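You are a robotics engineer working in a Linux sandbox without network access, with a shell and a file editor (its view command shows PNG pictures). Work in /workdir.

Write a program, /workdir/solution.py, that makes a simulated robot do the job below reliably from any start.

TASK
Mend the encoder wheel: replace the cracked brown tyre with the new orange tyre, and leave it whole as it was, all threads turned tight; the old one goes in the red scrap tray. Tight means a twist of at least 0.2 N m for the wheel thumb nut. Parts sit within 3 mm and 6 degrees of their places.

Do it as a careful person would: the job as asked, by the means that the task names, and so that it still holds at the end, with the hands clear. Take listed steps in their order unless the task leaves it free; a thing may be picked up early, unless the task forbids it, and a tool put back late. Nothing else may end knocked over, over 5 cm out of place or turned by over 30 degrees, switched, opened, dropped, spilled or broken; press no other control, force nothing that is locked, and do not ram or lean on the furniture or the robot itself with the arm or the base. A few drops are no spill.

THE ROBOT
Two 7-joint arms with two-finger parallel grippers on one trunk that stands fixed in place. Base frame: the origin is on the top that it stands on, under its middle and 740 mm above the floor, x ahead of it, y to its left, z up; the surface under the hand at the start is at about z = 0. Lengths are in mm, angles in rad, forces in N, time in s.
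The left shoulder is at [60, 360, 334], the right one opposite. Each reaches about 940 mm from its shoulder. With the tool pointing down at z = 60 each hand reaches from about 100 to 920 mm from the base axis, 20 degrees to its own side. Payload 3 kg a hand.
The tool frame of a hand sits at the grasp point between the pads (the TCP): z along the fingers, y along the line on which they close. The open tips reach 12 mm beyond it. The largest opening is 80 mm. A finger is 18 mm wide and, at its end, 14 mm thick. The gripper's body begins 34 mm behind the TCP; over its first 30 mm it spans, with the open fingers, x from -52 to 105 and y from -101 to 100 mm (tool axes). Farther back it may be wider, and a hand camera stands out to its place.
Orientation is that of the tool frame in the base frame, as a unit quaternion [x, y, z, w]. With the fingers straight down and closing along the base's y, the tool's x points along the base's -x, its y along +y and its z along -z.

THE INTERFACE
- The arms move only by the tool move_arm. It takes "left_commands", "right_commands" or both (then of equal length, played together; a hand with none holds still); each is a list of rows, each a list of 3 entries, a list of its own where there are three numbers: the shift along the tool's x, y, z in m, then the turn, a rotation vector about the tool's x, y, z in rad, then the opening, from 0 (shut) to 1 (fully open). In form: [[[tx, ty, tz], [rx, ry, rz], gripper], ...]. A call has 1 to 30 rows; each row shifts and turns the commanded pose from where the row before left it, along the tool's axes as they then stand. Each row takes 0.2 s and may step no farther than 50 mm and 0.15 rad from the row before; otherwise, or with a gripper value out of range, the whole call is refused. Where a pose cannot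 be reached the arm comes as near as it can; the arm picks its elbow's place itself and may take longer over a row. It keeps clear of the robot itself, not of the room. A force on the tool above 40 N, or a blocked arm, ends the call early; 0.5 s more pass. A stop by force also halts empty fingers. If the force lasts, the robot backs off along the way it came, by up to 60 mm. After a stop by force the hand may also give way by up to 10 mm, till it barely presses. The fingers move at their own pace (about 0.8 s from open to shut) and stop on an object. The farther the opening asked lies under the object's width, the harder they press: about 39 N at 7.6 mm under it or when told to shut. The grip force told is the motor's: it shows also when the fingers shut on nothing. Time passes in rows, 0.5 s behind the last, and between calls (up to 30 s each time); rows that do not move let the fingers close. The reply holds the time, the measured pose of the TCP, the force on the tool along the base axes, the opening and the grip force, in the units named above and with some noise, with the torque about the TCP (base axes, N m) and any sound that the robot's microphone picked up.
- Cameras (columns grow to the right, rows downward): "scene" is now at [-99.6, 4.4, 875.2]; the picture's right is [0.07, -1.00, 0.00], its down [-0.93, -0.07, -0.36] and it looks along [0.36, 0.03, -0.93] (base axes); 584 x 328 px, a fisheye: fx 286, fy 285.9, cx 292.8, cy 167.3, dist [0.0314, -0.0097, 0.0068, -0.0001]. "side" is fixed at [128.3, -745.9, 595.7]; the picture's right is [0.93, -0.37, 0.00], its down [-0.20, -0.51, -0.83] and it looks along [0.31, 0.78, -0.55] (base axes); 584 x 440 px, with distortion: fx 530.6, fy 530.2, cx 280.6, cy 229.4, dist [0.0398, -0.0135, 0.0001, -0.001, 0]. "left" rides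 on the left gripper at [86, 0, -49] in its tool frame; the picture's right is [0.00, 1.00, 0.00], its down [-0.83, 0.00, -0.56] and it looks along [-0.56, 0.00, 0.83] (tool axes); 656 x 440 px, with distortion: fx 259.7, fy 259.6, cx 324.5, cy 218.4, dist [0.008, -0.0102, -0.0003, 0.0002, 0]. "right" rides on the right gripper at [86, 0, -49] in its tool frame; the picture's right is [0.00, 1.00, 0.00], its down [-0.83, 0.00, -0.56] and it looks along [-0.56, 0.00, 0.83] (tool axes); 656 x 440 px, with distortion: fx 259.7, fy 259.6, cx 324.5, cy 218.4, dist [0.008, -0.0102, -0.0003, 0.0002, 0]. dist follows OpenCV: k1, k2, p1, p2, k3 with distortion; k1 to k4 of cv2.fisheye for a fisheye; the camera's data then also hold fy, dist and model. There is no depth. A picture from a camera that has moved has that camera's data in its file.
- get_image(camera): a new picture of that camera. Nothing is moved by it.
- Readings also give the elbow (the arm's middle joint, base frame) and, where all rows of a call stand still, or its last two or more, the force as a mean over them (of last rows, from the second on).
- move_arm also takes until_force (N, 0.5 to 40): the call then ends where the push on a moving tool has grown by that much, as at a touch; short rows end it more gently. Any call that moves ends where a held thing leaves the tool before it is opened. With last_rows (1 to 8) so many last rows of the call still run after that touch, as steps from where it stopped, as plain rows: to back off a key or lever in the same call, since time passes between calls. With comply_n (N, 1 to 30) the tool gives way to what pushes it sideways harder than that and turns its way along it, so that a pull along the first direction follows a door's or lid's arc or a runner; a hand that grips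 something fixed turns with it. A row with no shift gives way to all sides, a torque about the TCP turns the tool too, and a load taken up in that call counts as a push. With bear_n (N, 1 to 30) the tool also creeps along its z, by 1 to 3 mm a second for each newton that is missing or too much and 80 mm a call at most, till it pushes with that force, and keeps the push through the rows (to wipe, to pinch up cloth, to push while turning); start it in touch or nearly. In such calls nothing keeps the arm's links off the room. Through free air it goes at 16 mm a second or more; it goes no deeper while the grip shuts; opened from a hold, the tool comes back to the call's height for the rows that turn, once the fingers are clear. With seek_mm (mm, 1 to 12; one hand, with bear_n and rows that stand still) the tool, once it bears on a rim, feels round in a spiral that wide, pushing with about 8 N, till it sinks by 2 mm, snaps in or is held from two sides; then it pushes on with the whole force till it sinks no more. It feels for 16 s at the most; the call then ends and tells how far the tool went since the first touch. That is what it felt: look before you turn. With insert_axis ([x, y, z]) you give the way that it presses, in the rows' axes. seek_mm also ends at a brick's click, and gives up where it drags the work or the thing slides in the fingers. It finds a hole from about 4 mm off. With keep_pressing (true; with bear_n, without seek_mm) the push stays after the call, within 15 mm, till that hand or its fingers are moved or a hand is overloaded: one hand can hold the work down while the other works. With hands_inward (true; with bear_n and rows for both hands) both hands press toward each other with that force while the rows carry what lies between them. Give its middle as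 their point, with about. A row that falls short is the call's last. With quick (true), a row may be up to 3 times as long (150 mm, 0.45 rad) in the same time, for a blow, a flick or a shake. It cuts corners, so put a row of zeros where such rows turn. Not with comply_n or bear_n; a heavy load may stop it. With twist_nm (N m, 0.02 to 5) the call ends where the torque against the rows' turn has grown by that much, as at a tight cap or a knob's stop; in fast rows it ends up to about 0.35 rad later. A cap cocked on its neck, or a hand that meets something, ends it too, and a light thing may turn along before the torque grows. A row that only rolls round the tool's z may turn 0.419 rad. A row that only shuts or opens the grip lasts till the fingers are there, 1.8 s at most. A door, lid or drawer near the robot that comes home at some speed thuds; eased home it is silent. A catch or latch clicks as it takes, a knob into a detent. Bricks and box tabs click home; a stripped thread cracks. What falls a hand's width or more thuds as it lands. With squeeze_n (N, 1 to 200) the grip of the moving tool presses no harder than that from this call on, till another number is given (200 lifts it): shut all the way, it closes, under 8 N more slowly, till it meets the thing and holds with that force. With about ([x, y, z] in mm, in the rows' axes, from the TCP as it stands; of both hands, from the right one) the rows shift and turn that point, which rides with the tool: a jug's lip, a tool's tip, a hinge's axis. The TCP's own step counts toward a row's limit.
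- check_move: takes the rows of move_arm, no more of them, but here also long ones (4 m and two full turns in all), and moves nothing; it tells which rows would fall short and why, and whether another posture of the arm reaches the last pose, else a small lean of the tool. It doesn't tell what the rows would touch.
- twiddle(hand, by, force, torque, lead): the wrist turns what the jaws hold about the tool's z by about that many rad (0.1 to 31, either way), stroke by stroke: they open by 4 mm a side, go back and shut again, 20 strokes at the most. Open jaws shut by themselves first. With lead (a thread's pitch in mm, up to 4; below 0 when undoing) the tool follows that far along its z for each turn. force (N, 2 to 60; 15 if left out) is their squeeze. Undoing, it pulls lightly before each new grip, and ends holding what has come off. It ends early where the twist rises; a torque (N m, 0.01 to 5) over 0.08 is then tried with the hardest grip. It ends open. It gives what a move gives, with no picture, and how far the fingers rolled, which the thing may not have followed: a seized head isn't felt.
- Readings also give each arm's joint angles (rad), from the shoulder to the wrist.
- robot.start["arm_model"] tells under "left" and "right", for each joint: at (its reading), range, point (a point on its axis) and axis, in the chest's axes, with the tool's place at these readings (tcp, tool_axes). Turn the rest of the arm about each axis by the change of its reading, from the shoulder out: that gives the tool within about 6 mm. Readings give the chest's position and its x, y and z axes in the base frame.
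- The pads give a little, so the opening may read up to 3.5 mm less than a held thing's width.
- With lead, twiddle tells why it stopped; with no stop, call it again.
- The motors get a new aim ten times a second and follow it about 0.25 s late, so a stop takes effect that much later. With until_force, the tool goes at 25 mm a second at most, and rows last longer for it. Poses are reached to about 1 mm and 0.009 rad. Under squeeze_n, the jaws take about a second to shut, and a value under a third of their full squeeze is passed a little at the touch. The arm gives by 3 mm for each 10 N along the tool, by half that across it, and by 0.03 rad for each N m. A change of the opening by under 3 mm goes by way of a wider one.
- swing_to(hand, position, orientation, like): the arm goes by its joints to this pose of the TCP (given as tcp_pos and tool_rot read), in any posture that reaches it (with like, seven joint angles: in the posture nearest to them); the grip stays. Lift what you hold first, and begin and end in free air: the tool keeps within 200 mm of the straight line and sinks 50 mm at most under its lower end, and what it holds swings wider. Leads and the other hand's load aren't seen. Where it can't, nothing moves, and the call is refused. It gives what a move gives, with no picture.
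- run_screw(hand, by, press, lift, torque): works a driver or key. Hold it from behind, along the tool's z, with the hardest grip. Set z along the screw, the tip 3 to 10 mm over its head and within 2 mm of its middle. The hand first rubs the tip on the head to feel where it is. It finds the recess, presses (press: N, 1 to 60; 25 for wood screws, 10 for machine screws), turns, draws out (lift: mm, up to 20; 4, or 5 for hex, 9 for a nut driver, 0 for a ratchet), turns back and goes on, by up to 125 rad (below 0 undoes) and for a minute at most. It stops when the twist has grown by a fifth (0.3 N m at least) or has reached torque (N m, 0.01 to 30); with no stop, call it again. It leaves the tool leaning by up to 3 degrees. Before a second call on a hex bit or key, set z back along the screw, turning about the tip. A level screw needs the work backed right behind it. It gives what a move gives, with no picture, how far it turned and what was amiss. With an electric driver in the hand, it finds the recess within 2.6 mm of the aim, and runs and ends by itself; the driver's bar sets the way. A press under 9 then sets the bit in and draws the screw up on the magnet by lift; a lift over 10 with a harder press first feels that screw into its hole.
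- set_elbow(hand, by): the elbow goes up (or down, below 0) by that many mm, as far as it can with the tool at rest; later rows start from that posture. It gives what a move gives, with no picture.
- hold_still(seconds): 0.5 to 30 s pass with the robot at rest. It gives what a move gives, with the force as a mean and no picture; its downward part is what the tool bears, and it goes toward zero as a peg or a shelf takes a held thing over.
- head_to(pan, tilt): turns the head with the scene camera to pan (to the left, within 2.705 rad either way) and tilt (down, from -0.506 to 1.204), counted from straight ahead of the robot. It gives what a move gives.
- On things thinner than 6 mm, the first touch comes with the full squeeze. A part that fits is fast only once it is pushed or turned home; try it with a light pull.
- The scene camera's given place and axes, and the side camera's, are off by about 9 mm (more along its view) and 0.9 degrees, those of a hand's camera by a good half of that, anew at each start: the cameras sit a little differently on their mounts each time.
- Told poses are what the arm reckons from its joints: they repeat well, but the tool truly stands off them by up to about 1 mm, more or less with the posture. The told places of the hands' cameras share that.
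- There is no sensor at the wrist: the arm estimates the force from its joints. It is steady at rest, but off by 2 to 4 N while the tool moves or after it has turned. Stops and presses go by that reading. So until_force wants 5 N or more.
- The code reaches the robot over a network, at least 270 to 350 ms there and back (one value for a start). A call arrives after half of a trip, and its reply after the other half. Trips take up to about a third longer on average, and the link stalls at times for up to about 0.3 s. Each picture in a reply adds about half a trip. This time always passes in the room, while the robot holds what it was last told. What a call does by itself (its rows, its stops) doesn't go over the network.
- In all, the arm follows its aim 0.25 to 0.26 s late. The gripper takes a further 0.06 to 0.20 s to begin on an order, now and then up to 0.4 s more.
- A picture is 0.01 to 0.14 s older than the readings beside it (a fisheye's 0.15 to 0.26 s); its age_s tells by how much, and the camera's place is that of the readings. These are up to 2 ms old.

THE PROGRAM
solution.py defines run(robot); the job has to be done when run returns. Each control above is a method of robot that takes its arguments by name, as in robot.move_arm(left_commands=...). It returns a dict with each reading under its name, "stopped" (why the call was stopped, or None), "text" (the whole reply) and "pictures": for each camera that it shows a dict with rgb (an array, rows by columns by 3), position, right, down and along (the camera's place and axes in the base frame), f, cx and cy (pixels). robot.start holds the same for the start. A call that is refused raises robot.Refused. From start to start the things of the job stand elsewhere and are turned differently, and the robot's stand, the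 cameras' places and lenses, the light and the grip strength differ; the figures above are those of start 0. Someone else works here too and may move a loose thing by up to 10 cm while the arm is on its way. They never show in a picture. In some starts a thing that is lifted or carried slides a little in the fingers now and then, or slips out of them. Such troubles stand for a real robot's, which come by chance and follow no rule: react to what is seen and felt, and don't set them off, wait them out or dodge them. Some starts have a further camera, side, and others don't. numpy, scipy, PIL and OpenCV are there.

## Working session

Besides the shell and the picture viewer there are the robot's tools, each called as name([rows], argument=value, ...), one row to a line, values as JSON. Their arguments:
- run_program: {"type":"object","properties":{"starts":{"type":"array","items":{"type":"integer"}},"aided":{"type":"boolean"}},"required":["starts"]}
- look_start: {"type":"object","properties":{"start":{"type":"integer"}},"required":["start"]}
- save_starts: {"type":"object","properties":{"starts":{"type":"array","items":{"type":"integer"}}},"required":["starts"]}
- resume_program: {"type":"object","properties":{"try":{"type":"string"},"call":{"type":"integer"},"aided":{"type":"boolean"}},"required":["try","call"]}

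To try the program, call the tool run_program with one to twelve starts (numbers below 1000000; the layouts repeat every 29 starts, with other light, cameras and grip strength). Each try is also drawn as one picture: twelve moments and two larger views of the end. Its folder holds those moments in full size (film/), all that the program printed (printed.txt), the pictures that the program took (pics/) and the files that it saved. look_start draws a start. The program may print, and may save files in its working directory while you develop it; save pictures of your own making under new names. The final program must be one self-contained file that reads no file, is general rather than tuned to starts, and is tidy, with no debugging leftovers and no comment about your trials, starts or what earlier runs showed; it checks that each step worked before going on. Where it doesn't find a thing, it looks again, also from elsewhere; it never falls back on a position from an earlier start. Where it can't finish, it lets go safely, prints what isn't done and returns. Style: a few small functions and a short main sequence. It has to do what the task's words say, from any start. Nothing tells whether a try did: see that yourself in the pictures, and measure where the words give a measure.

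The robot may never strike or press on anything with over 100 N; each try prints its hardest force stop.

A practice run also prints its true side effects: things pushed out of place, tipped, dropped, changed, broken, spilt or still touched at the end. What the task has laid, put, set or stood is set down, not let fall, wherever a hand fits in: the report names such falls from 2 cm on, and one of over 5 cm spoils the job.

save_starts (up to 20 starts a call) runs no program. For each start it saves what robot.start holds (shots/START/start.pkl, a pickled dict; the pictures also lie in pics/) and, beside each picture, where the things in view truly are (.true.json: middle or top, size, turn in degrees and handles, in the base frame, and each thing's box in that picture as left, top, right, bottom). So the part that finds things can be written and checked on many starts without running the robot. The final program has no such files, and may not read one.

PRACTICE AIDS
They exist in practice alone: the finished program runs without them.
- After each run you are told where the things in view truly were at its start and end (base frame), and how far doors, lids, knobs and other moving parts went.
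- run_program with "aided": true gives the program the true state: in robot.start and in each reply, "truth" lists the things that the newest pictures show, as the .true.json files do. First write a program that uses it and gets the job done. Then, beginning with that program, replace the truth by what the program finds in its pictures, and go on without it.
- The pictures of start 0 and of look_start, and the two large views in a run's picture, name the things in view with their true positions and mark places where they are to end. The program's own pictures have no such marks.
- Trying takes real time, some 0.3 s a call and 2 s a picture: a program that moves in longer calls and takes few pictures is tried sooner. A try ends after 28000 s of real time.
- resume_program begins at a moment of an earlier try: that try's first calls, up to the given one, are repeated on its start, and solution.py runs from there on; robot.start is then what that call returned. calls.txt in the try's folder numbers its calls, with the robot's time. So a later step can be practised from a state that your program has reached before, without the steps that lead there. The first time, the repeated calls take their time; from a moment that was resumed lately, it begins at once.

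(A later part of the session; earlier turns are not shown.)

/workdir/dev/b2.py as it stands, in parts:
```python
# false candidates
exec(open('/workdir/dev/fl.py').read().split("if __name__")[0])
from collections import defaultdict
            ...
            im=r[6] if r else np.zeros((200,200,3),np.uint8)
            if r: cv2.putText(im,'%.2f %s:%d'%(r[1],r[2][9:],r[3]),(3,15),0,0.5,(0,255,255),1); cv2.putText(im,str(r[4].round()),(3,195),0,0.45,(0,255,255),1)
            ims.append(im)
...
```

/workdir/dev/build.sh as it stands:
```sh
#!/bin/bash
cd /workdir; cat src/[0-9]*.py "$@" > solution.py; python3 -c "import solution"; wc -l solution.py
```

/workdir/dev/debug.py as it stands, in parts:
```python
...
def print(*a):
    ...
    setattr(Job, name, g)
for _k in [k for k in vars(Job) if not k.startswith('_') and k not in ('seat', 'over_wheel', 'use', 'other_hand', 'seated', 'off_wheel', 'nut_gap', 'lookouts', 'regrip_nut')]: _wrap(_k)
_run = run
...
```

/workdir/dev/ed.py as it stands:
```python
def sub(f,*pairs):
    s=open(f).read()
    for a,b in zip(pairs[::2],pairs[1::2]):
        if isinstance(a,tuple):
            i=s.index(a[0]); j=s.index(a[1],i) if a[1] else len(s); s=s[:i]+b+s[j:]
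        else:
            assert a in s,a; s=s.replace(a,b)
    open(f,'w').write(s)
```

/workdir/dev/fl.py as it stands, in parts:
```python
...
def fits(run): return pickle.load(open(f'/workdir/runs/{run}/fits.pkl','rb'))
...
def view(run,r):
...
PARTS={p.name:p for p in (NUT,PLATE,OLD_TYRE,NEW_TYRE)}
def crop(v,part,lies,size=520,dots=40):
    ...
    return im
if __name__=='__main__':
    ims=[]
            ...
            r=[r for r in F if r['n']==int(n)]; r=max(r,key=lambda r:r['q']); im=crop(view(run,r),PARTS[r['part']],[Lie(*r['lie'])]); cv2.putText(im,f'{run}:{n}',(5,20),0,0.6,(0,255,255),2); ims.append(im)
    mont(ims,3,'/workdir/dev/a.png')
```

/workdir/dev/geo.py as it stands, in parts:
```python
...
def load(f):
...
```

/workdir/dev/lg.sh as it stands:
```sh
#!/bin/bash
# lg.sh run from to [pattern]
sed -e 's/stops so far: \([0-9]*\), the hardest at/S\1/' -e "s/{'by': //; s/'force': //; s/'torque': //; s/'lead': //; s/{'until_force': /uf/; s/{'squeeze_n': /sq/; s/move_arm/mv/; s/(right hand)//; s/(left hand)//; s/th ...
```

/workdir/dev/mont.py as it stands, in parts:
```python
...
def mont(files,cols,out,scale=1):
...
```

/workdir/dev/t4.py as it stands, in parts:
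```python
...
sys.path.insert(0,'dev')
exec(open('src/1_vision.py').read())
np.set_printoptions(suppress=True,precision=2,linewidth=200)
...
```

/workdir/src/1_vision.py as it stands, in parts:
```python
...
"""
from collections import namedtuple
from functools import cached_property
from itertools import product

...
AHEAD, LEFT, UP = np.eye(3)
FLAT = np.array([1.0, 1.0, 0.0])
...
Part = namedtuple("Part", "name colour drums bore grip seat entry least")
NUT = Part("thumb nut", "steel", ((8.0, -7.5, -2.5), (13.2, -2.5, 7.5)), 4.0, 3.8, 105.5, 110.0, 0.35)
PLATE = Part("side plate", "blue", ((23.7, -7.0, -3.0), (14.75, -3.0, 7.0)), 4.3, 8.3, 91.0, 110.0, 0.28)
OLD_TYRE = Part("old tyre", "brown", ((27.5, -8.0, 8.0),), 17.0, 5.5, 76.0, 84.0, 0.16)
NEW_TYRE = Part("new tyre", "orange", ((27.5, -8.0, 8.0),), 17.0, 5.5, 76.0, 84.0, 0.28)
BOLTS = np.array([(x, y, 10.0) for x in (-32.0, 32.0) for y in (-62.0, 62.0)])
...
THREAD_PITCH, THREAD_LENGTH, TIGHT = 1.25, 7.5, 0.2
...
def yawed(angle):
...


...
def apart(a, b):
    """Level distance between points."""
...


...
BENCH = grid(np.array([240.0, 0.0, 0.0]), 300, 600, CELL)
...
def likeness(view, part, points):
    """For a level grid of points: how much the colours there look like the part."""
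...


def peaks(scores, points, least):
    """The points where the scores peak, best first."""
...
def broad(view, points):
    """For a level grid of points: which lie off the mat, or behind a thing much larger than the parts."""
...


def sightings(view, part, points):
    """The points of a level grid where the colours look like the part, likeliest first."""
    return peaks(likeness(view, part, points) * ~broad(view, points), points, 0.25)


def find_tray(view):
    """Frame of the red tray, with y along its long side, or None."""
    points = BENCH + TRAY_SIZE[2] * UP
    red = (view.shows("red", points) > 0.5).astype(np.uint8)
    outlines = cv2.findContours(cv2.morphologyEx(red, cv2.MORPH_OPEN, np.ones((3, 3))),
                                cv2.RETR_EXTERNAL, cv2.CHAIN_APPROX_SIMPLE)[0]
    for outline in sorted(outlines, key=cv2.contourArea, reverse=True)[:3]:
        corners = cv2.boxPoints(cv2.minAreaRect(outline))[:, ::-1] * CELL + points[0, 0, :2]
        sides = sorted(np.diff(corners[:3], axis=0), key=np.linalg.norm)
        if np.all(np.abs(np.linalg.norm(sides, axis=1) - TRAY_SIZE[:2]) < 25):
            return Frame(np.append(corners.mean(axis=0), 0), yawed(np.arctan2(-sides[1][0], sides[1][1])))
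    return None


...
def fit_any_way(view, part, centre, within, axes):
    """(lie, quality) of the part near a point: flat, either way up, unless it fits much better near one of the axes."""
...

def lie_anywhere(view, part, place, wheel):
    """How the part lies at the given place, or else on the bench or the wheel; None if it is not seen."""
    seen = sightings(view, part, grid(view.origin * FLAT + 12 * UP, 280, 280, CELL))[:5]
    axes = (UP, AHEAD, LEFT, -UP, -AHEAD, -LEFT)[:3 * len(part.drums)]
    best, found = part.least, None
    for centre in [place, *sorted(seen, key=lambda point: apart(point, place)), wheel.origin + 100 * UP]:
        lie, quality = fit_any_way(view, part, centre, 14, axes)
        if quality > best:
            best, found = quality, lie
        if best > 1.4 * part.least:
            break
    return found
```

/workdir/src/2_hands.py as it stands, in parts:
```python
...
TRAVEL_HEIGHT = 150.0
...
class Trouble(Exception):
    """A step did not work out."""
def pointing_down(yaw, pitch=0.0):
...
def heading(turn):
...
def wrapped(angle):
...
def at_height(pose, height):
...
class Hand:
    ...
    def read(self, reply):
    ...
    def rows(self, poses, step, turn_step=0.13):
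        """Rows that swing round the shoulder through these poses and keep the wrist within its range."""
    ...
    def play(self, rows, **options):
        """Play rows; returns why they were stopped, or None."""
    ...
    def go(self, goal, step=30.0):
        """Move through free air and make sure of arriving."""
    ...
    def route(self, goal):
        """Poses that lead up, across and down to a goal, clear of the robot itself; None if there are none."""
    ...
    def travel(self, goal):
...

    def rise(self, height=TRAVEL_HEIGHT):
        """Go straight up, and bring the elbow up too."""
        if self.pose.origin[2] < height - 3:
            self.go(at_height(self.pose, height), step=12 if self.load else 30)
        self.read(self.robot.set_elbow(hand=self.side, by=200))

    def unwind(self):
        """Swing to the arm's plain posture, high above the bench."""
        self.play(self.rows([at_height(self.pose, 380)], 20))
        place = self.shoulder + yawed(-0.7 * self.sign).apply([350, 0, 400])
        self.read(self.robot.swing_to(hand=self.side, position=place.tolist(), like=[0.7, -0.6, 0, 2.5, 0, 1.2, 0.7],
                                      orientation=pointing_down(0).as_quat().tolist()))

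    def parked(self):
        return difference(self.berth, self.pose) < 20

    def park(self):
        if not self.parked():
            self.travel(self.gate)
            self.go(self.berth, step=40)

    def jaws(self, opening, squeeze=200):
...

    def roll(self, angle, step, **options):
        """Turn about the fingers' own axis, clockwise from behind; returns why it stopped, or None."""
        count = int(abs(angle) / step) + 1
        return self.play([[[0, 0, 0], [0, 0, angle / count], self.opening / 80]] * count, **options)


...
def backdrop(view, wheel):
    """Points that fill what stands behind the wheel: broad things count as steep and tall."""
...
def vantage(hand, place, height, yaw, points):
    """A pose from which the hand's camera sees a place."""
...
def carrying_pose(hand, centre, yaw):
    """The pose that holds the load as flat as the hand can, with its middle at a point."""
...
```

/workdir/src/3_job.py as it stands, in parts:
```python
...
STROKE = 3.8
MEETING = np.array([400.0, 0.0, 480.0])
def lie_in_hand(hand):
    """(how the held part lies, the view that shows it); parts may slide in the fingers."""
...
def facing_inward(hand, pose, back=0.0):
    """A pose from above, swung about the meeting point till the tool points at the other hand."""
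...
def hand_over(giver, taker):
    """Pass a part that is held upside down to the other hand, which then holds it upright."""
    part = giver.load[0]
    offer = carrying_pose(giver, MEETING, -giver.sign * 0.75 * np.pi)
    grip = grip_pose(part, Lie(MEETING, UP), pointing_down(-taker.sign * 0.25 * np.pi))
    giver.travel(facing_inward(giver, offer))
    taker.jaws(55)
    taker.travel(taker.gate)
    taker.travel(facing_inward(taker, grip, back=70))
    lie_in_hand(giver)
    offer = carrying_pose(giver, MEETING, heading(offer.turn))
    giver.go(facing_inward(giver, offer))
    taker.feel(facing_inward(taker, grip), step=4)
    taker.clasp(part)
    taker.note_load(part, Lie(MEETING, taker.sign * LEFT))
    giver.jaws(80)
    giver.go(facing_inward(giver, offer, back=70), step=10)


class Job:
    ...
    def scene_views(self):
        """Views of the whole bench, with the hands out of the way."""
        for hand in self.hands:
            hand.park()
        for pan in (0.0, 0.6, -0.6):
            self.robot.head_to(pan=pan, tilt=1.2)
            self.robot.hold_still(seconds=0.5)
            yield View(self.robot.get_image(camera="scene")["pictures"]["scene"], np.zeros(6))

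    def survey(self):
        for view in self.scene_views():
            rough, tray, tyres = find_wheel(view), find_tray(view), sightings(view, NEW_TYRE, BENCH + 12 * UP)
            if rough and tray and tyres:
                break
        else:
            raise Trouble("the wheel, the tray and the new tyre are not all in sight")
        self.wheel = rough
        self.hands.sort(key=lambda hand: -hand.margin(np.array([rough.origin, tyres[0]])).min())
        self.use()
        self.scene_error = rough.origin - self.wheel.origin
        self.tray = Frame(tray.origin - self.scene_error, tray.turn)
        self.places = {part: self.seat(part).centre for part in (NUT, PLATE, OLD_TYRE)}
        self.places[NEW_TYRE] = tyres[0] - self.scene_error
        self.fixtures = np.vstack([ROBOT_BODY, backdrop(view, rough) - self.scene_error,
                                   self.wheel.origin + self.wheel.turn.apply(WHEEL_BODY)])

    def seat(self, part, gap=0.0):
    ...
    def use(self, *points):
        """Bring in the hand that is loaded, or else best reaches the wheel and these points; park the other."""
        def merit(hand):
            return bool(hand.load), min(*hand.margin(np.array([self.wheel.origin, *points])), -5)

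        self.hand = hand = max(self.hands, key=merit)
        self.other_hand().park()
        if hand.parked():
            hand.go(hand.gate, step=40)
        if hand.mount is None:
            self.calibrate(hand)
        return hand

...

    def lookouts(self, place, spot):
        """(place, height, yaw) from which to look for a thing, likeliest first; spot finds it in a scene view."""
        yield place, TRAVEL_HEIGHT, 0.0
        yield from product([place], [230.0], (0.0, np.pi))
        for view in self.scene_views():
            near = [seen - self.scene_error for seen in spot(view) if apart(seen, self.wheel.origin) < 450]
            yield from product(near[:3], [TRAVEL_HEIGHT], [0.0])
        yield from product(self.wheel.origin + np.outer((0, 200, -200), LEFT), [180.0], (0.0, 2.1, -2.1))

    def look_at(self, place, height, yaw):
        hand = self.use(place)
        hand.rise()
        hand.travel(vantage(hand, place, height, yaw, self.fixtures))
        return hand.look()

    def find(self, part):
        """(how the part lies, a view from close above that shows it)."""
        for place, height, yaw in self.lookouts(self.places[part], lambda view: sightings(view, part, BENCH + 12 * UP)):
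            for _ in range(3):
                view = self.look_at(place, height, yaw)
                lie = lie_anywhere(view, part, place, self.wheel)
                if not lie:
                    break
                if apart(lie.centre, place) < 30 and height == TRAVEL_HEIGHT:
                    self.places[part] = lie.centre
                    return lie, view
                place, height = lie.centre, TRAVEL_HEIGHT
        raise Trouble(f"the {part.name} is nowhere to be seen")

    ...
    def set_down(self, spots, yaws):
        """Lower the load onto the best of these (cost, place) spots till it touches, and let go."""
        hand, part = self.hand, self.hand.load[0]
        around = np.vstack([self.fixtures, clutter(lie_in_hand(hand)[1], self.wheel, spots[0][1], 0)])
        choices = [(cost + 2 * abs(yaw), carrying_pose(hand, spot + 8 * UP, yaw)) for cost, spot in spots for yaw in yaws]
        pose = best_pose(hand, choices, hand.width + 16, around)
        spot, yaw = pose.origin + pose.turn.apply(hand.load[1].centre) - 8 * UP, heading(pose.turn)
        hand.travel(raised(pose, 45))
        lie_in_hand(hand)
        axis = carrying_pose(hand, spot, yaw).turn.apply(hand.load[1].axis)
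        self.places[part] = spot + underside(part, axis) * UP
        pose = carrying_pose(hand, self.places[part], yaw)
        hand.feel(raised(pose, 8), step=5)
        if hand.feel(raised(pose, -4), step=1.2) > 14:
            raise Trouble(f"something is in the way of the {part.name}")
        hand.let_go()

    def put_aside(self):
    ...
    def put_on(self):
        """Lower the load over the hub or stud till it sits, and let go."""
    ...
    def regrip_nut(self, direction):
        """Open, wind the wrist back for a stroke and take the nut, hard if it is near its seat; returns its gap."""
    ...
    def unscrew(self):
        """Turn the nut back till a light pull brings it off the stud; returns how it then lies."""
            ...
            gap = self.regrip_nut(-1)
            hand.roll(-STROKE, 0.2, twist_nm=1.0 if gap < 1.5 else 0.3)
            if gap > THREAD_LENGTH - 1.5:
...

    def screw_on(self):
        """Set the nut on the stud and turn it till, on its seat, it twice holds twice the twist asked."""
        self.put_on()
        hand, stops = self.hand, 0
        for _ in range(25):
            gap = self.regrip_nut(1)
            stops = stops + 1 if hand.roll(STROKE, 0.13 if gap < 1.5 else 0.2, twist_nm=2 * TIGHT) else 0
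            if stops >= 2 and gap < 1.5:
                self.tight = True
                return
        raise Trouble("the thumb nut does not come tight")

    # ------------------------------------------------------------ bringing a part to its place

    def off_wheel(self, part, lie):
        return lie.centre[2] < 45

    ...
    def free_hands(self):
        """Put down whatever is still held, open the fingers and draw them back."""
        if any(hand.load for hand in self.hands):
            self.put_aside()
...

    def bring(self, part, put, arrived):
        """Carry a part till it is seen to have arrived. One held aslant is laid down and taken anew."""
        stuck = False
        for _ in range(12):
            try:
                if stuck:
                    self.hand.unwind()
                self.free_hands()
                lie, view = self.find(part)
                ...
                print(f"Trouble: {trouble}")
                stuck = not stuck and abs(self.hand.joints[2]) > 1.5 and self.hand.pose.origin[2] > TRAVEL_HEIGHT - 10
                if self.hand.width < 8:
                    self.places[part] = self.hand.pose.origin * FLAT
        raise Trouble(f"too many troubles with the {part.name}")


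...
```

```bash
cd /workdir && cat > dev/b3.py <<'EOF'
# fits at the wheel when the part is not there
exec(open('/workdir/dev/fl.py').read().split("if __name__")[0])
from multiprocessing import Pool
cv2.setNumThreads(1)
def one(run):
    out=[]; D=fits(run); F=D['fits']; W=D['mounts'][0]['wheel']
    on={'thumb nut':1,'side plate':1,'old tyre':1,'new tyre':0}; states=set()
    for r in F:
        if r['truth']: c=np.array(r['truth']['centre'],float); on[r['part']]=int(apart(c,W)<20 and c[2]<125)
        if not 185<r['origin'][2]<215 or apart(r['origin'],W)>120: continue
        st=tuple(on.values())
        if st in states: continue
        states.add(st); v=view(run,r)
        for P in PARTS.values():
            if on[P.name]: continue
            for z in (100,P.seat):
                l,q=fit_any_way(v,P,W+z*UP,14,(UP, AHEAD, LEFT, -UP, -AHEAD, -LEFT)[:3*len(P.drums)])
                out.append((P.name,q,run,r['n'],l.centre,st,crop(v,P,[l],200,14)))
    return out
if __name__=='__main__':
    with Pool(2) as p: R=sum(p.map(one,[os.path.basename(a) for a in sys.argv[1:]],1),[])
    ims=[]
    for name in PARTS:
        g=sorted([r for r in R if r[0]==name],key=lambda r:-r[1])
        print(name,len(g),np.array([r[1] for r in g[:12]]))
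        for r in (g+[None]*7)[:7]:
            im=r[6] if r else np.zeros((200,200,3),np.uint8)
            if r: cv2.putText(im,'%.2f %s:%d'%(r[1],r[2][9:],r[3]),(3,15),0,0.5,(0,255,255),1); cv2.putText(im,str(r[4].round())+str(r[5]).replace(', ',''),(3,195),0,0.45,(0,255,255),1)
            ims.append(im)
    mont(ims,7,'/workdir/dev/a.png')
EOF
time python3 dev/b3.py runs/015_start{0,10,12,2,3,17}
```

```text
thumb nut 48 [0.48 0.48 0.47 0.46 0.46 0.44 0.44 0.44 0.44 0.43 0.43 0.43]
side plate 28 [0.24 0.22 0.22 0.21 0.21 0.2  0.2  0.17 0.17 0.16 0.16 0.16]
old tyre 30 [0.07 0.06 0.06 0.05 0.05 0.05 0.05 0.05 0.03 0.03 0.03 0.03]
new tyre 44 [0.08 0.05 0.05 0.05 0.05 0.05 0.04 0.03 0.03 0.03 0.03 0.02]
real	1m25.656s
user	2m45.260s
sys	0m0.996s
```

View /workdir/dev/a.png

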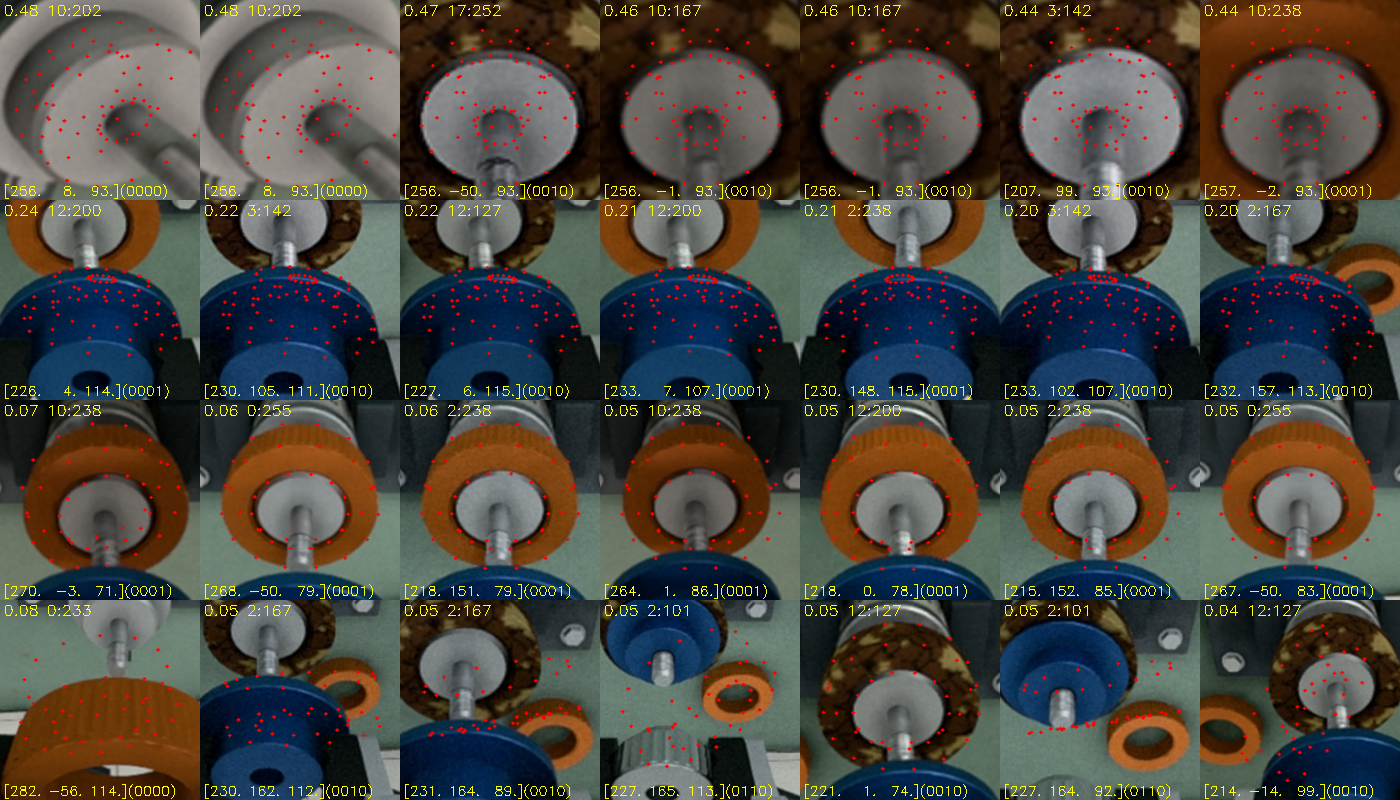

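```bash
cd /workdir && python3 - <<'EOF'
import sys; sys.path.insert(0,'dev')
from ed import sub
sub('src/1_vision.py',
'from collections import namedtuple\n','from collections import namedtuple\nfrom contextlib import suppress\n',
'105.5, 110.0, 0.35)','105.5, 110.0, 0.36)',
'91.0, 110.0, 0.28)','91.0, 110.0, 0.35)',
'76.0, 84.0, 0.16)','76.0, 84.0, 0.21)',
'76.0, 84.0, 0.28)','76.0, 84.0, 0.34)',
('def sightings','def find_tray'),'''def sightings(view, part):
    """The places on the bench where the colours look like the part, likeliest first."""
    points = BENCH + 12 * UP
    return peaks(likeness(view, part, points) * ~broad(view, points), points, 0.25)


''',
('def lie_anywhere',None),'''def lie_among(view, part, places):
    """How the part lies at the first place that shows it clearly, or else at the best; None if at none."""
    axes = (UP, AHEAD, LEFT, -UP, -AHEAD, -LEFT)[:3 * len(part.drums)]
    best, found = part.least, None
    for place in places:
        lie, quality = fit_any_way(view, part, place, 14, axes)
        if quality > best:
            best, found = quality, lie
        if best > 1.4 * part.least:
            break
    return found
''')
sub('src/2_hands.py',
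('    def rise(','    def parked'),'''    def rise(self, height=TRAVEL_HEIGHT):
        if self.pose.origin[2] < height - 3:
            self.go(at_height(self.pose, height), step=12 if self.load else 30)

    def wound_up(self):
        return max(abs(self.joints[2]), abs(self.joints[4])) > 1.2

    def unwind(self):
        """Swing to the arm's plain posture, high above the bench."""
        self.play(self.rows([at_height(self.pose, max(self.pose.origin[2], 380))], 25))
        place = self.shoulder + yawed(-0.7 * self.sign).apply([360, 0, 460])
        self.read(self.robot.swing_to(hand=self.side, position=place.tolist(), like=[0.7, -0.7, 0, 2.3, 0, 1.5, 0.7],
                                      orientation=pointing_down(0).as_quat().tolist()))

''',
'''            self.travel(self.gate)
            self.go(self.berth, step=40)
''','''            if not self.route(self.gate):
                self.unwind()
            self.travel(self.gate)
            self.go(self.berth, step=40)

    def come_in(self):
        if self.parked():
            self.go(self.gate, step=40)
            self.unwind()
''',
('    def roll(','\n\n# -----'),'''    def roll(self, angle, step, lead=0.0, **options):
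        """Turn about the fingers' axis, clockwise from behind, following a thread; returns why it stopped, or None."""
        count = int(abs(angle) / step) + 1
        row = [[0, 0, lead / 1000 * angle / count / (2 * np.pi)], [0, 0, angle / count], self.opening / 80]
        return self.play([row] * count, **options)
''')
sub('src/3_job.py',
'''    giver.travel(facing_inward(giver, offer))
    taker.jaws(55)
    taker.travel(taker.gate)
    taker.travel(facing_inward(taker, grip, back=70))
    lie_in_hand(giver)
    offer = carrying_pose(giver, MEETING, heading(offer.turn))
    giver.go(facing_inward(giver, offer))
''','''    giver.unwind()
    giver.travel(facing_inward(giver, offer))
    taker.jaws(55)
    taker.travel(taker.gate)
    taker.travel(facing_inward(taker, grip, back=70))
''',
'''    part = giver.load[0]
    offer =''','''    part = giver.load[0]
    lie_in_hand(giver)
    offer =''',
'sightings(view, NEW_TYRE, BENCH + 12 * UP)','sightings(view, NEW_TYRE)',
'''        if hand.parked():
            hand.go(hand.gate, step=40)
''','''        hand.come_in()
''',
'''    def lookouts(''','''    def in_the_open(self, places):
        """Those of the places that are not within the robot or the backdrop."""
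        return [place for place in places if apart(place, self.wheel.origin) < 100
                or apart(place, self.wheel.origin) < 450 and np.linalg.norm(self.fixtures - place, axis=1).min() > 22]

    def lookouts(''',
'''            near = [seen - self.scene_error for seen in spot(view) if apart(seen, self.wheel.origin) < 450]
            yield from product(near[:3], [TRAVEL_HEIGHT], [0.0])
''','''            places = self.in_the_open(seen - self.scene_error for seen in spot(view))
            yield from product(places[:3], [TRAVEL_HEIGHT], [0.0])
''',
'''        hand.rise()
        hand.travel(vantage(''','''        hand.rise()
        if hand.wound_up() and not hand.load:
            hand.unwind()
        hand.travel(vantage(''',
'lambda view: sightings(view, part, BENCH + 12 * UP)','lambda view: sightings(view, part)',
'''                lie = lie_anywhere(view, part, place, self.wheel)
''','''                others = sorted(self.in_the_open(sightings(view, part))[:5], key=lambda other: apart(other, place))
                lie = lie_among(view, part, [place, *others, self.seat(PLATE, 9).centre])
''',
'step=1.2) > 14','step=1) > 14',
'hand.roll(-STROKE, 0.2, twist_nm=1.0 if gap < 1.5 else 0.3)','hand.roll(-STROKE, 0.2, THREAD_PITCH, twist_nm=1.0)',
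('    def screw_on','    # ------------------------------------------------------------ bringing'),'''    def screw_on(self):
        """Set the nut on the stud and turn it down, till it twice refuses at once twice the twist asked."""
        self.put_on()
        hand, refusals = self.hand, 0
        for _ in range(30):
            down = self.regrip_nut(1) < 1.5
            start = heading(hand.pose.turn)
            stopped = hand.roll(STROKE, 0.13 if down else 0.2, THREAD_PITCH, twist_nm=(2 if down else 3) * TIGHT)
            refusals = refusals + 1 if down and stopped and abs(wrapped(heading(hand.pose.turn) - start)) < 0.7 else 0
            if refusals == 2:
                self.tight = True
                return
        raise Trouble("the thumb nut does not come tight")

''',
('        if any(hand.load for','    def bring'),'''        for hand in self.hands:
            if not hand.load and hand.opening < 40:
                hand.jaws(max(hand.width + 14, 42))
        if any(hand.load for hand in self.hands):
            self.put_aside()
        self.hand.rise()

''',
'''        stuck = False
        for _ in range(12):
            try:
                if stuck:
                    self.hand.unwind()
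''','''        for _ in range(12):
            try:
''',
'''                stuck = False
''','',
'''                stuck = not stuck and abs(self.hand.joints[2]) > 1.5 and self.hand.pose.origin[2] > TRAVEL_HEIGHT - 10
''','',
'self.hand.pose.origin * FLAT\n','at_height(self.hand.pose, 12).origin\n')
EOF
sed -i "s/'lookouts', 'regrip_nut')/'lookouts', 'regrip_nut', 'in_the_open')/" dev/debug.py
dev/build.sh dev/debug.py
```

```text
1127 solution.py
```

run_program(starts=[0,14,17,1], aided=true)

```text
start 0: the program ran to its end; ended at 818 s after 439 calls; force stops 0; side effects: none; picture: runs/020_start0/film.png
truly, at the start (base frame, mm): new orange tyre middle [249.0, 197.0, 8.0], turned 84.0 degrees; blue side plate middle [270.0, -50.0, 91.0], turned -90.0 degrees; wheel thumb nut middle [270.0, -50.0, 105.0], turned -90.0 degrees; cracked brown tyre middle [270.0, -50.0, 76.0], turned -90.0 degrees; scrap top [320.0, -285.0, 4.0], turned -90.0 degrees; leaflet middle [532.0, -114.0, 133.0], turned -84.0 degrees; red scrap tray middle [320.0, -285.0, 14.0], turned -90.0 degrees; smooth black tyre middle [385.0, 150.0, 8.0], turned -90.0 degrees; core tube middle [365.0, -565.0, 26.0], turned -90.0 degrees; core tube middle [361.0, -625.0, 26.0], turned -90.0 degrees; needle holder middle [295.0, -605.0, 14.0], turned -90.0 degrees
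truly, at the end (base frame, mm): new orange tyre middle [270.0, -50.0, 76.0], turned 76.0 degrees; blue side plate middle [270.0, -50.0, 91.0], turned -91.0 degrees; wheel thumb nut middle [270.0, -50.0, 105.0], turned -154.0 degrees; cracked brown tyre middle [331.0, -290.0, 12.0], turned -90.0 degrees; scrap top [320.0, -289.0, 4.0], turned -90.0 degrees; red scrap tray middle [320.0, -289.0, 14.0], turned -90.0 degrees; leaflet middle [532.0, -114.0, 133.0], turned -84.0 degrees; core tube middle [365.0, -565.0, 26.0], turned -90.0 degrees; small blue seal middle [222.0, -545.0, 4.0], turned -90.0 degrees; plunger needle middle [295.0, -605.0, 29.0], turned -90.0 degrees; needle holder middle [295.0, -605.0, 14.0], turned -90.0 degrees; core tube middle [361.0, -625.0, 26.0], turned -90.0 degrees; small blue seal middle [226.0, -605.0, 4.0], turned -90.0 degrees; plunger needle middle [295.0, -650.0, 29.0], turned -90.0 degrees
439 The wheel has its new tyre, the nut is tight, and the old tyre is in the tray.

start 14: the program ran to its end; ended at 905 s after 485 calls; force stops 0; side effects: none; picture: runs/020_start14/film.png
truly, at the start (base frame, mm): new orange tyre middle [178.0, 125.0, 8.0], turned -176.0 degrees; blue side plate middle [270.0, 0.0, 91.0], turned -90.0 degrees; wheel thumb nut middle [270.0, 0.0, 105.0], turned -90.0 degrees; cracked brown tyre middle [270.0, 0.0, 76.0], turned -90.0 degrees; scrap top [320.0, -235.0, 4.0], turned -90.0 degrees; leaflet middle [539.0, -88.0, 133.0], turned -101.0 degrees; red scrap tray middle [320.0, -235.0, 14.0], turned -90.0 degrees; smooth black tyre middle [385.0, 200.0, 8.0], turned -90.0 degrees
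truly, at the end (base frame, mm): new orange tyre middle [270.0, 0.0, 76.0], turned -166.0 degrees; blue side plate middle [270.0, 0.0, 91.0], turned -91.0 degrees; wheel thumb nut middle [270.0, 0.0, 105.0], turned -60.0 degrees; cracked brown tyre middle [331.0, -234.0, 12.0], turned -89.0 degrees; scrap top [320.0, -236.0, 4.0], turned -90.0 degrees; red scrap tray middle [320.0, -236.0, 14.0], turned -90.0 degrees; leaflet middle [539.0, -88.0, 133.0], turned -101.0 degrees; core tube middle [365.0, -515.0, 26.0], turned -90.0 degrees; plunger needle middle [295.0, -555.0, 29.0], turned -90.0 degrees; needle holder middle [295.0, -555.0, 14.0], turned -90.0 degrees; core tube middle [361.0, -575.0, 26.0], turned -90.0 degrees; small blue seal middle [226.0, -555.0, 4.0], turned -90.0 degrees
120 Trouble: the thumb nut slipped out of the fingers
345 Trouble: the thumb nut slipped out of the fingers
485 The wheel has its new tyre, the nut is tight, and the old tyre is in the tray.

start 17: the program ran to its end; ended at 848 s after 478 calls; force stops 0; side effects: none; picture: runs/020_start17/film.png
truly, at the start (base frame, mm): new orange tyre middle [135.0, 250.0, 8.0], turned -122.0 degrees; blue side plate middle [270.0, -50.0, 91.0], turned -90.0 degrees; wheel thumb nut middle [270.0, -50.0, 105.0], turned -90.0 degrees; cracked brown tyre middle [270.0, -50.0, 76.0], turned -90.0 degrees; scrap top [320.0, -285.0, 4.0], turned -90.0 degrees; leaflet middle [573.0, 20.0, 133.0], turned -93.0 degrees; red scrap tray middle [320.0, -285.0, 14.0], turned -90.0 degrees; core tube middle [365.0, -565.0, 26.0], turned -90.0 degrees; smooth black tyre middle [385.0, 150.0, 8.0], turned -90.0 degrees; plunger needle middle [295.0, -560.0, 29.0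], turned -90.0 degrees
truly, at the end (base frame, mm): new orange tyre middle [270.0, -50.0, 76.0], turned 146.0 degrees; blue side plate middle [270.0, -49.0, 91.0], turned -92.0 degrees; wheel thumb nut middle [270.0, -50.0, 105.0], turned 179.0 degrees; cracked brown tyre middle [305.0, -285.0, 12.0], turned -89.0 degrees; scrap top [319.0, -285.0, 4.0], turned -90.0 degrees; red scrap tray middle [319.0, -285.0, 14.0], turned -90.0 degrees; plunger needle middle [295.0, -560.0, 29.0], turned -90.0 degrees; core tube middle [365.0, -565.0, 26.0], turned -90.0 degrees; small blue seal middle [222.0, -545.0, 4.0], turned -90.0 degrees; plunger needle middle [295.0, -605.0, 29.0], turned -90.0 degrees; needle holder middle [295.0, -605.0, 14.0], turned -90.0 degrees; core tube middle [361.0, -625.0, 26.0], turned -90.0 degrees; small blue seal middle [226.0, -605.0, 4.0], turned -90.0 degrees; leaflet middle [573.0, 20.0, 133.0], turned -93.0 degrees; plunger needle middle [295.0, -650.0, 29.0], turned -90.0 degrees
478 The wheel has its new tyre, the nut is tight, and the old tyre is in the tray.

start 1: the program ran to its end; ended at 647 s after 388 calls; force stops 0; side effects: none; picture: runs/020_start1/film.png
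truly, at the start (base frame, mm): new orange tyre middle [270.0, 131.0, 8.0], turned -165.0 degrees; blue side plate middle [270.0, -150.0, 91.0], turned -90.0 degrees; wheel thumb nut middle [270.0, -150.0, 105.0], turned -90.0 degrees; cracked brown tyre middle [270.0, -150.0, 76.0], turned -90.0 degrees; scrap top [374.0, -74.0, 4.0], turned -91.0 degrees; leaflet middle [548.0, -183.0, 133.0], turned -90.0 degrees; smooth black tyre middle [385.0, 50.0, 8.0], turned -90.0 degrees; red scrap tray middle [374.0, -74.0, 14.0], turned -91.0 degrees
truly, at the end (base frame, mm): new orange tyre middle [270.0, -149.0, 76.0], turned -165.0 degrees; blue side plate middle [270.0, -150.0, 91.0], turned -16.0 degrees; wheel thumb nut middle [270.0, -150.0, 105.0], turned 24.0 degrees; cracked brown tyre middle [385.0, -74.0, 12.0], turned -90.0 degrees; scrap top [374.0, -74.0, 4.0], turned -91.0 degrees; red scrap tray middle [374.0, -74.0, 14.0], turned -91.0 degrees; leaflet middle [548.0, -183.0, 133.0], turned -90.0 degrees; smooth black tyre middle [385.0, 50.0, 8.0], turned -90.0 degrees
388 The wheel has its new tyre, the nut is tight, and the old tyre is in the tray.
```

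```bash
cd /workdir && for s in 0 14 17 1; do echo == $s; W=200 dev/lg.sh 020_start$s 0 2000 'TRAY|>>> (find|pick_up|put_|scrap|screw|unscrew|calib)|swing|PRINT' | cut -c1-130 | sed 's/array//; s/np.float64//' | tr '\n' ';' | sed 's/>>> //g' | sed -E "s/swing_to ([lr])[^;]*;/SWING \1;/g"; echo; done
```

```text
== 0
14 27 TRAY (([ 318., -274., 0.]), (-0.0)) [];18 36 SWING r;18 36 calibrate;33 63 find thumb nut;35 63 pick_up thumb nut;42 76 unscrew;118 234 put_aside;135 267 find thumb nut;140 276 find side plate;144 282 pick_up side plate;152 297 put_aside;166 319 find side plate;170 325 find old tyre;174 330 pick_up old tyre;184 356 SWING l;184 356 calibrate;209 398 scrap;213 401 TRAY (([ 319., -285., 0.]), (-0.0)) [([320, -285, 14], -90.0)];225 418 find old tyre;231 422 TRAY (([ 319., -288., 0.]), (-0.0)) [([320, -289, 14], -90.0)];231 422 find new tyre;241 448 SWING r;246 456 pick_up new tyre;258 475 put_on;268 494 find new tyre;270 494 find side plate;274 498 pick_up side plate;286 523 put_on;297 546 find side plate;299 546 find thumb nut;303 551 pick_up thumb nut;316 579 screw_on;316 579 put_on;416 772 find thumb nut;420 779 find old tyre;429 805 SWING l;438 815 TRAY (([ 320., -288., 0.]), (-0.0)) [([320, -289, 14], -90.0)];439 818 PRINT The wheel has its new tyre, the nut is tight, and the old tyre is in the tray.;
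== 14
15 28 TRAY (([ 313., -245., 0.]), (-0.0)) [];18 37 SWING r;18 37 calibrate;33 64 find thumb nut;37 66 pick_up thumb nut;44 78 unscrew;112 214 put_aside;120 230 PRINT Trouble: the thumb nut slipped out of the fingers;121 231 find thumb nut;129 246 find side plate;134 254 pick_up side plate;142 268 put_aside;157 293 find side plate;159 302 SWING r;165 310 find old tyre;169 314 pick_up old tyre;179 338 SWING l;179 338 calibrate;204 378 scrap;208 381 TRAY (([ 319., -233., 0.]), (-0.0)) [([320, -235, 14], -90.0)];220 399 find old tyre;226 402 TRAY (([ 320., -234., 0.]), (-0.0)) [([320, -236, 14], -90.0)];226 402 find new tyre;236 428 SWING r;241 434 pick_up new tyre;253 453 put_on;263 471 find new tyre;265 471 find side plate;269 475 pick_up side plate;282 502 put_on;294 528 find side plate;296 528 find thumb nut;301 535 pick_up thumb nut;315 561 SWING r;328 592 put_aside;345 623 PRINT Trouble: the thumb nut slipped out of the fingers;347 626 find thumb nut;356 647 SWING r;361 654 pick_up thumb nut;373 676 screw_on;373 676 put_on;462 852 find thumb nut;466 860 find old tyre;475 892 SWING l;484 902 TRAY (([ 320., -234., 0.]), (-0.0)) [([320, -236, 14], -90.0)];485 905 PRINT The wheel has its new tyre, the nut is tight, and the old tyre is in the tray.;
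== 17
13 24 TRAY (([ 318., -273., 0.]), (-0.0)) [];17 34 SWING r;17 34 calibrate;32 60 find thumb nut;36 62 pick_up thumb nut;43 73 unscrew;120 226 put_aside;137 257 find thumb nut;142 266 find side plate;146 272 pick_up side plate;154 287 put_aside;168 308 find side plate;172 314 find old tyre;176 319 pick_up old tyre;186 344 SWING l;186 344 calibrate;211 384 scrap;215 387 TRAY (([ 317., -285., 0.]), (-0.0)) [([320, -285, 14], -90.0)];227 404 find old tyre;233 407 TRAY (([ 317., -285., 0.]), (-0.0)) [([320, -285, 14], -90.0)];233 407 find new tyre;244 434 SWING r;258 444 pick_up new tyre;270 465 put_aside;286 491 find new tyre;288 497 SWING r;293 502 pick_up new tyre;305 522 put_on;317 544 find new tyre;319 544 find side plate;323 548 pick_up side plate;335 571 put_on;346 593 find side plate;348 593 find thumb nut;352 598 pick_up thumb nut;365 624 screw_on;365 624 put_on;455 805 find thumb nut;459 812 find old tyre;468 835 SWING l;477 845 TRAY (([ 317., -286., 0.]), (-0.0)) [([319, -285, 14], -90.0)];478 848 PRINT The wheel has its new tyre, the nut is tight, and the old tyre is in the tray.;
== 1
14 27 TRAY (([388.65, -75.22, 0. ]), (-0.03844244124566724)) [];17 36 SWING l;17 36 calibrate;32 64 find thumb nut;36 66 pick_up thumb nut;43 77 unscrew;119 229 put_aside;135 250 find thumb nut;139 253 find side plate;143 259 pick_up side plate;151 274 put_aside;165 292 find side plate;169 295 find old tyre;173 300 pick_up old tyre;183 315 scrap;187 317 TRAY (([373., -73., 0.]), (-0.0)) [([374, -74, 14], -91.0)];199 334 find old tyre;205 338 TRAY (([373., -73., 0.]), (-0.0)) [([374, -74, 14], -91.0)];205 338 find new tyre;209 342 pick_up new tyre;221 360 put_on;233 380 find new tyre;235 380 find side plate;239 384 pick_up side plate;251 406 put_on;268 434 find side plate;270 434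 find thumb nut;274 439 pick_up thumb nut;286 459 screw_on;286 459 put_on;375 633 find thumb nut;379 636 find old tyre;387 644 TRAY (([372., -73., 0.]), (-0.0)) [([374, -74, 14], -91.0)];388 646 PRINT The wheel has its new tyre, the nut is tight, and the old tyre is in the tray.;
```

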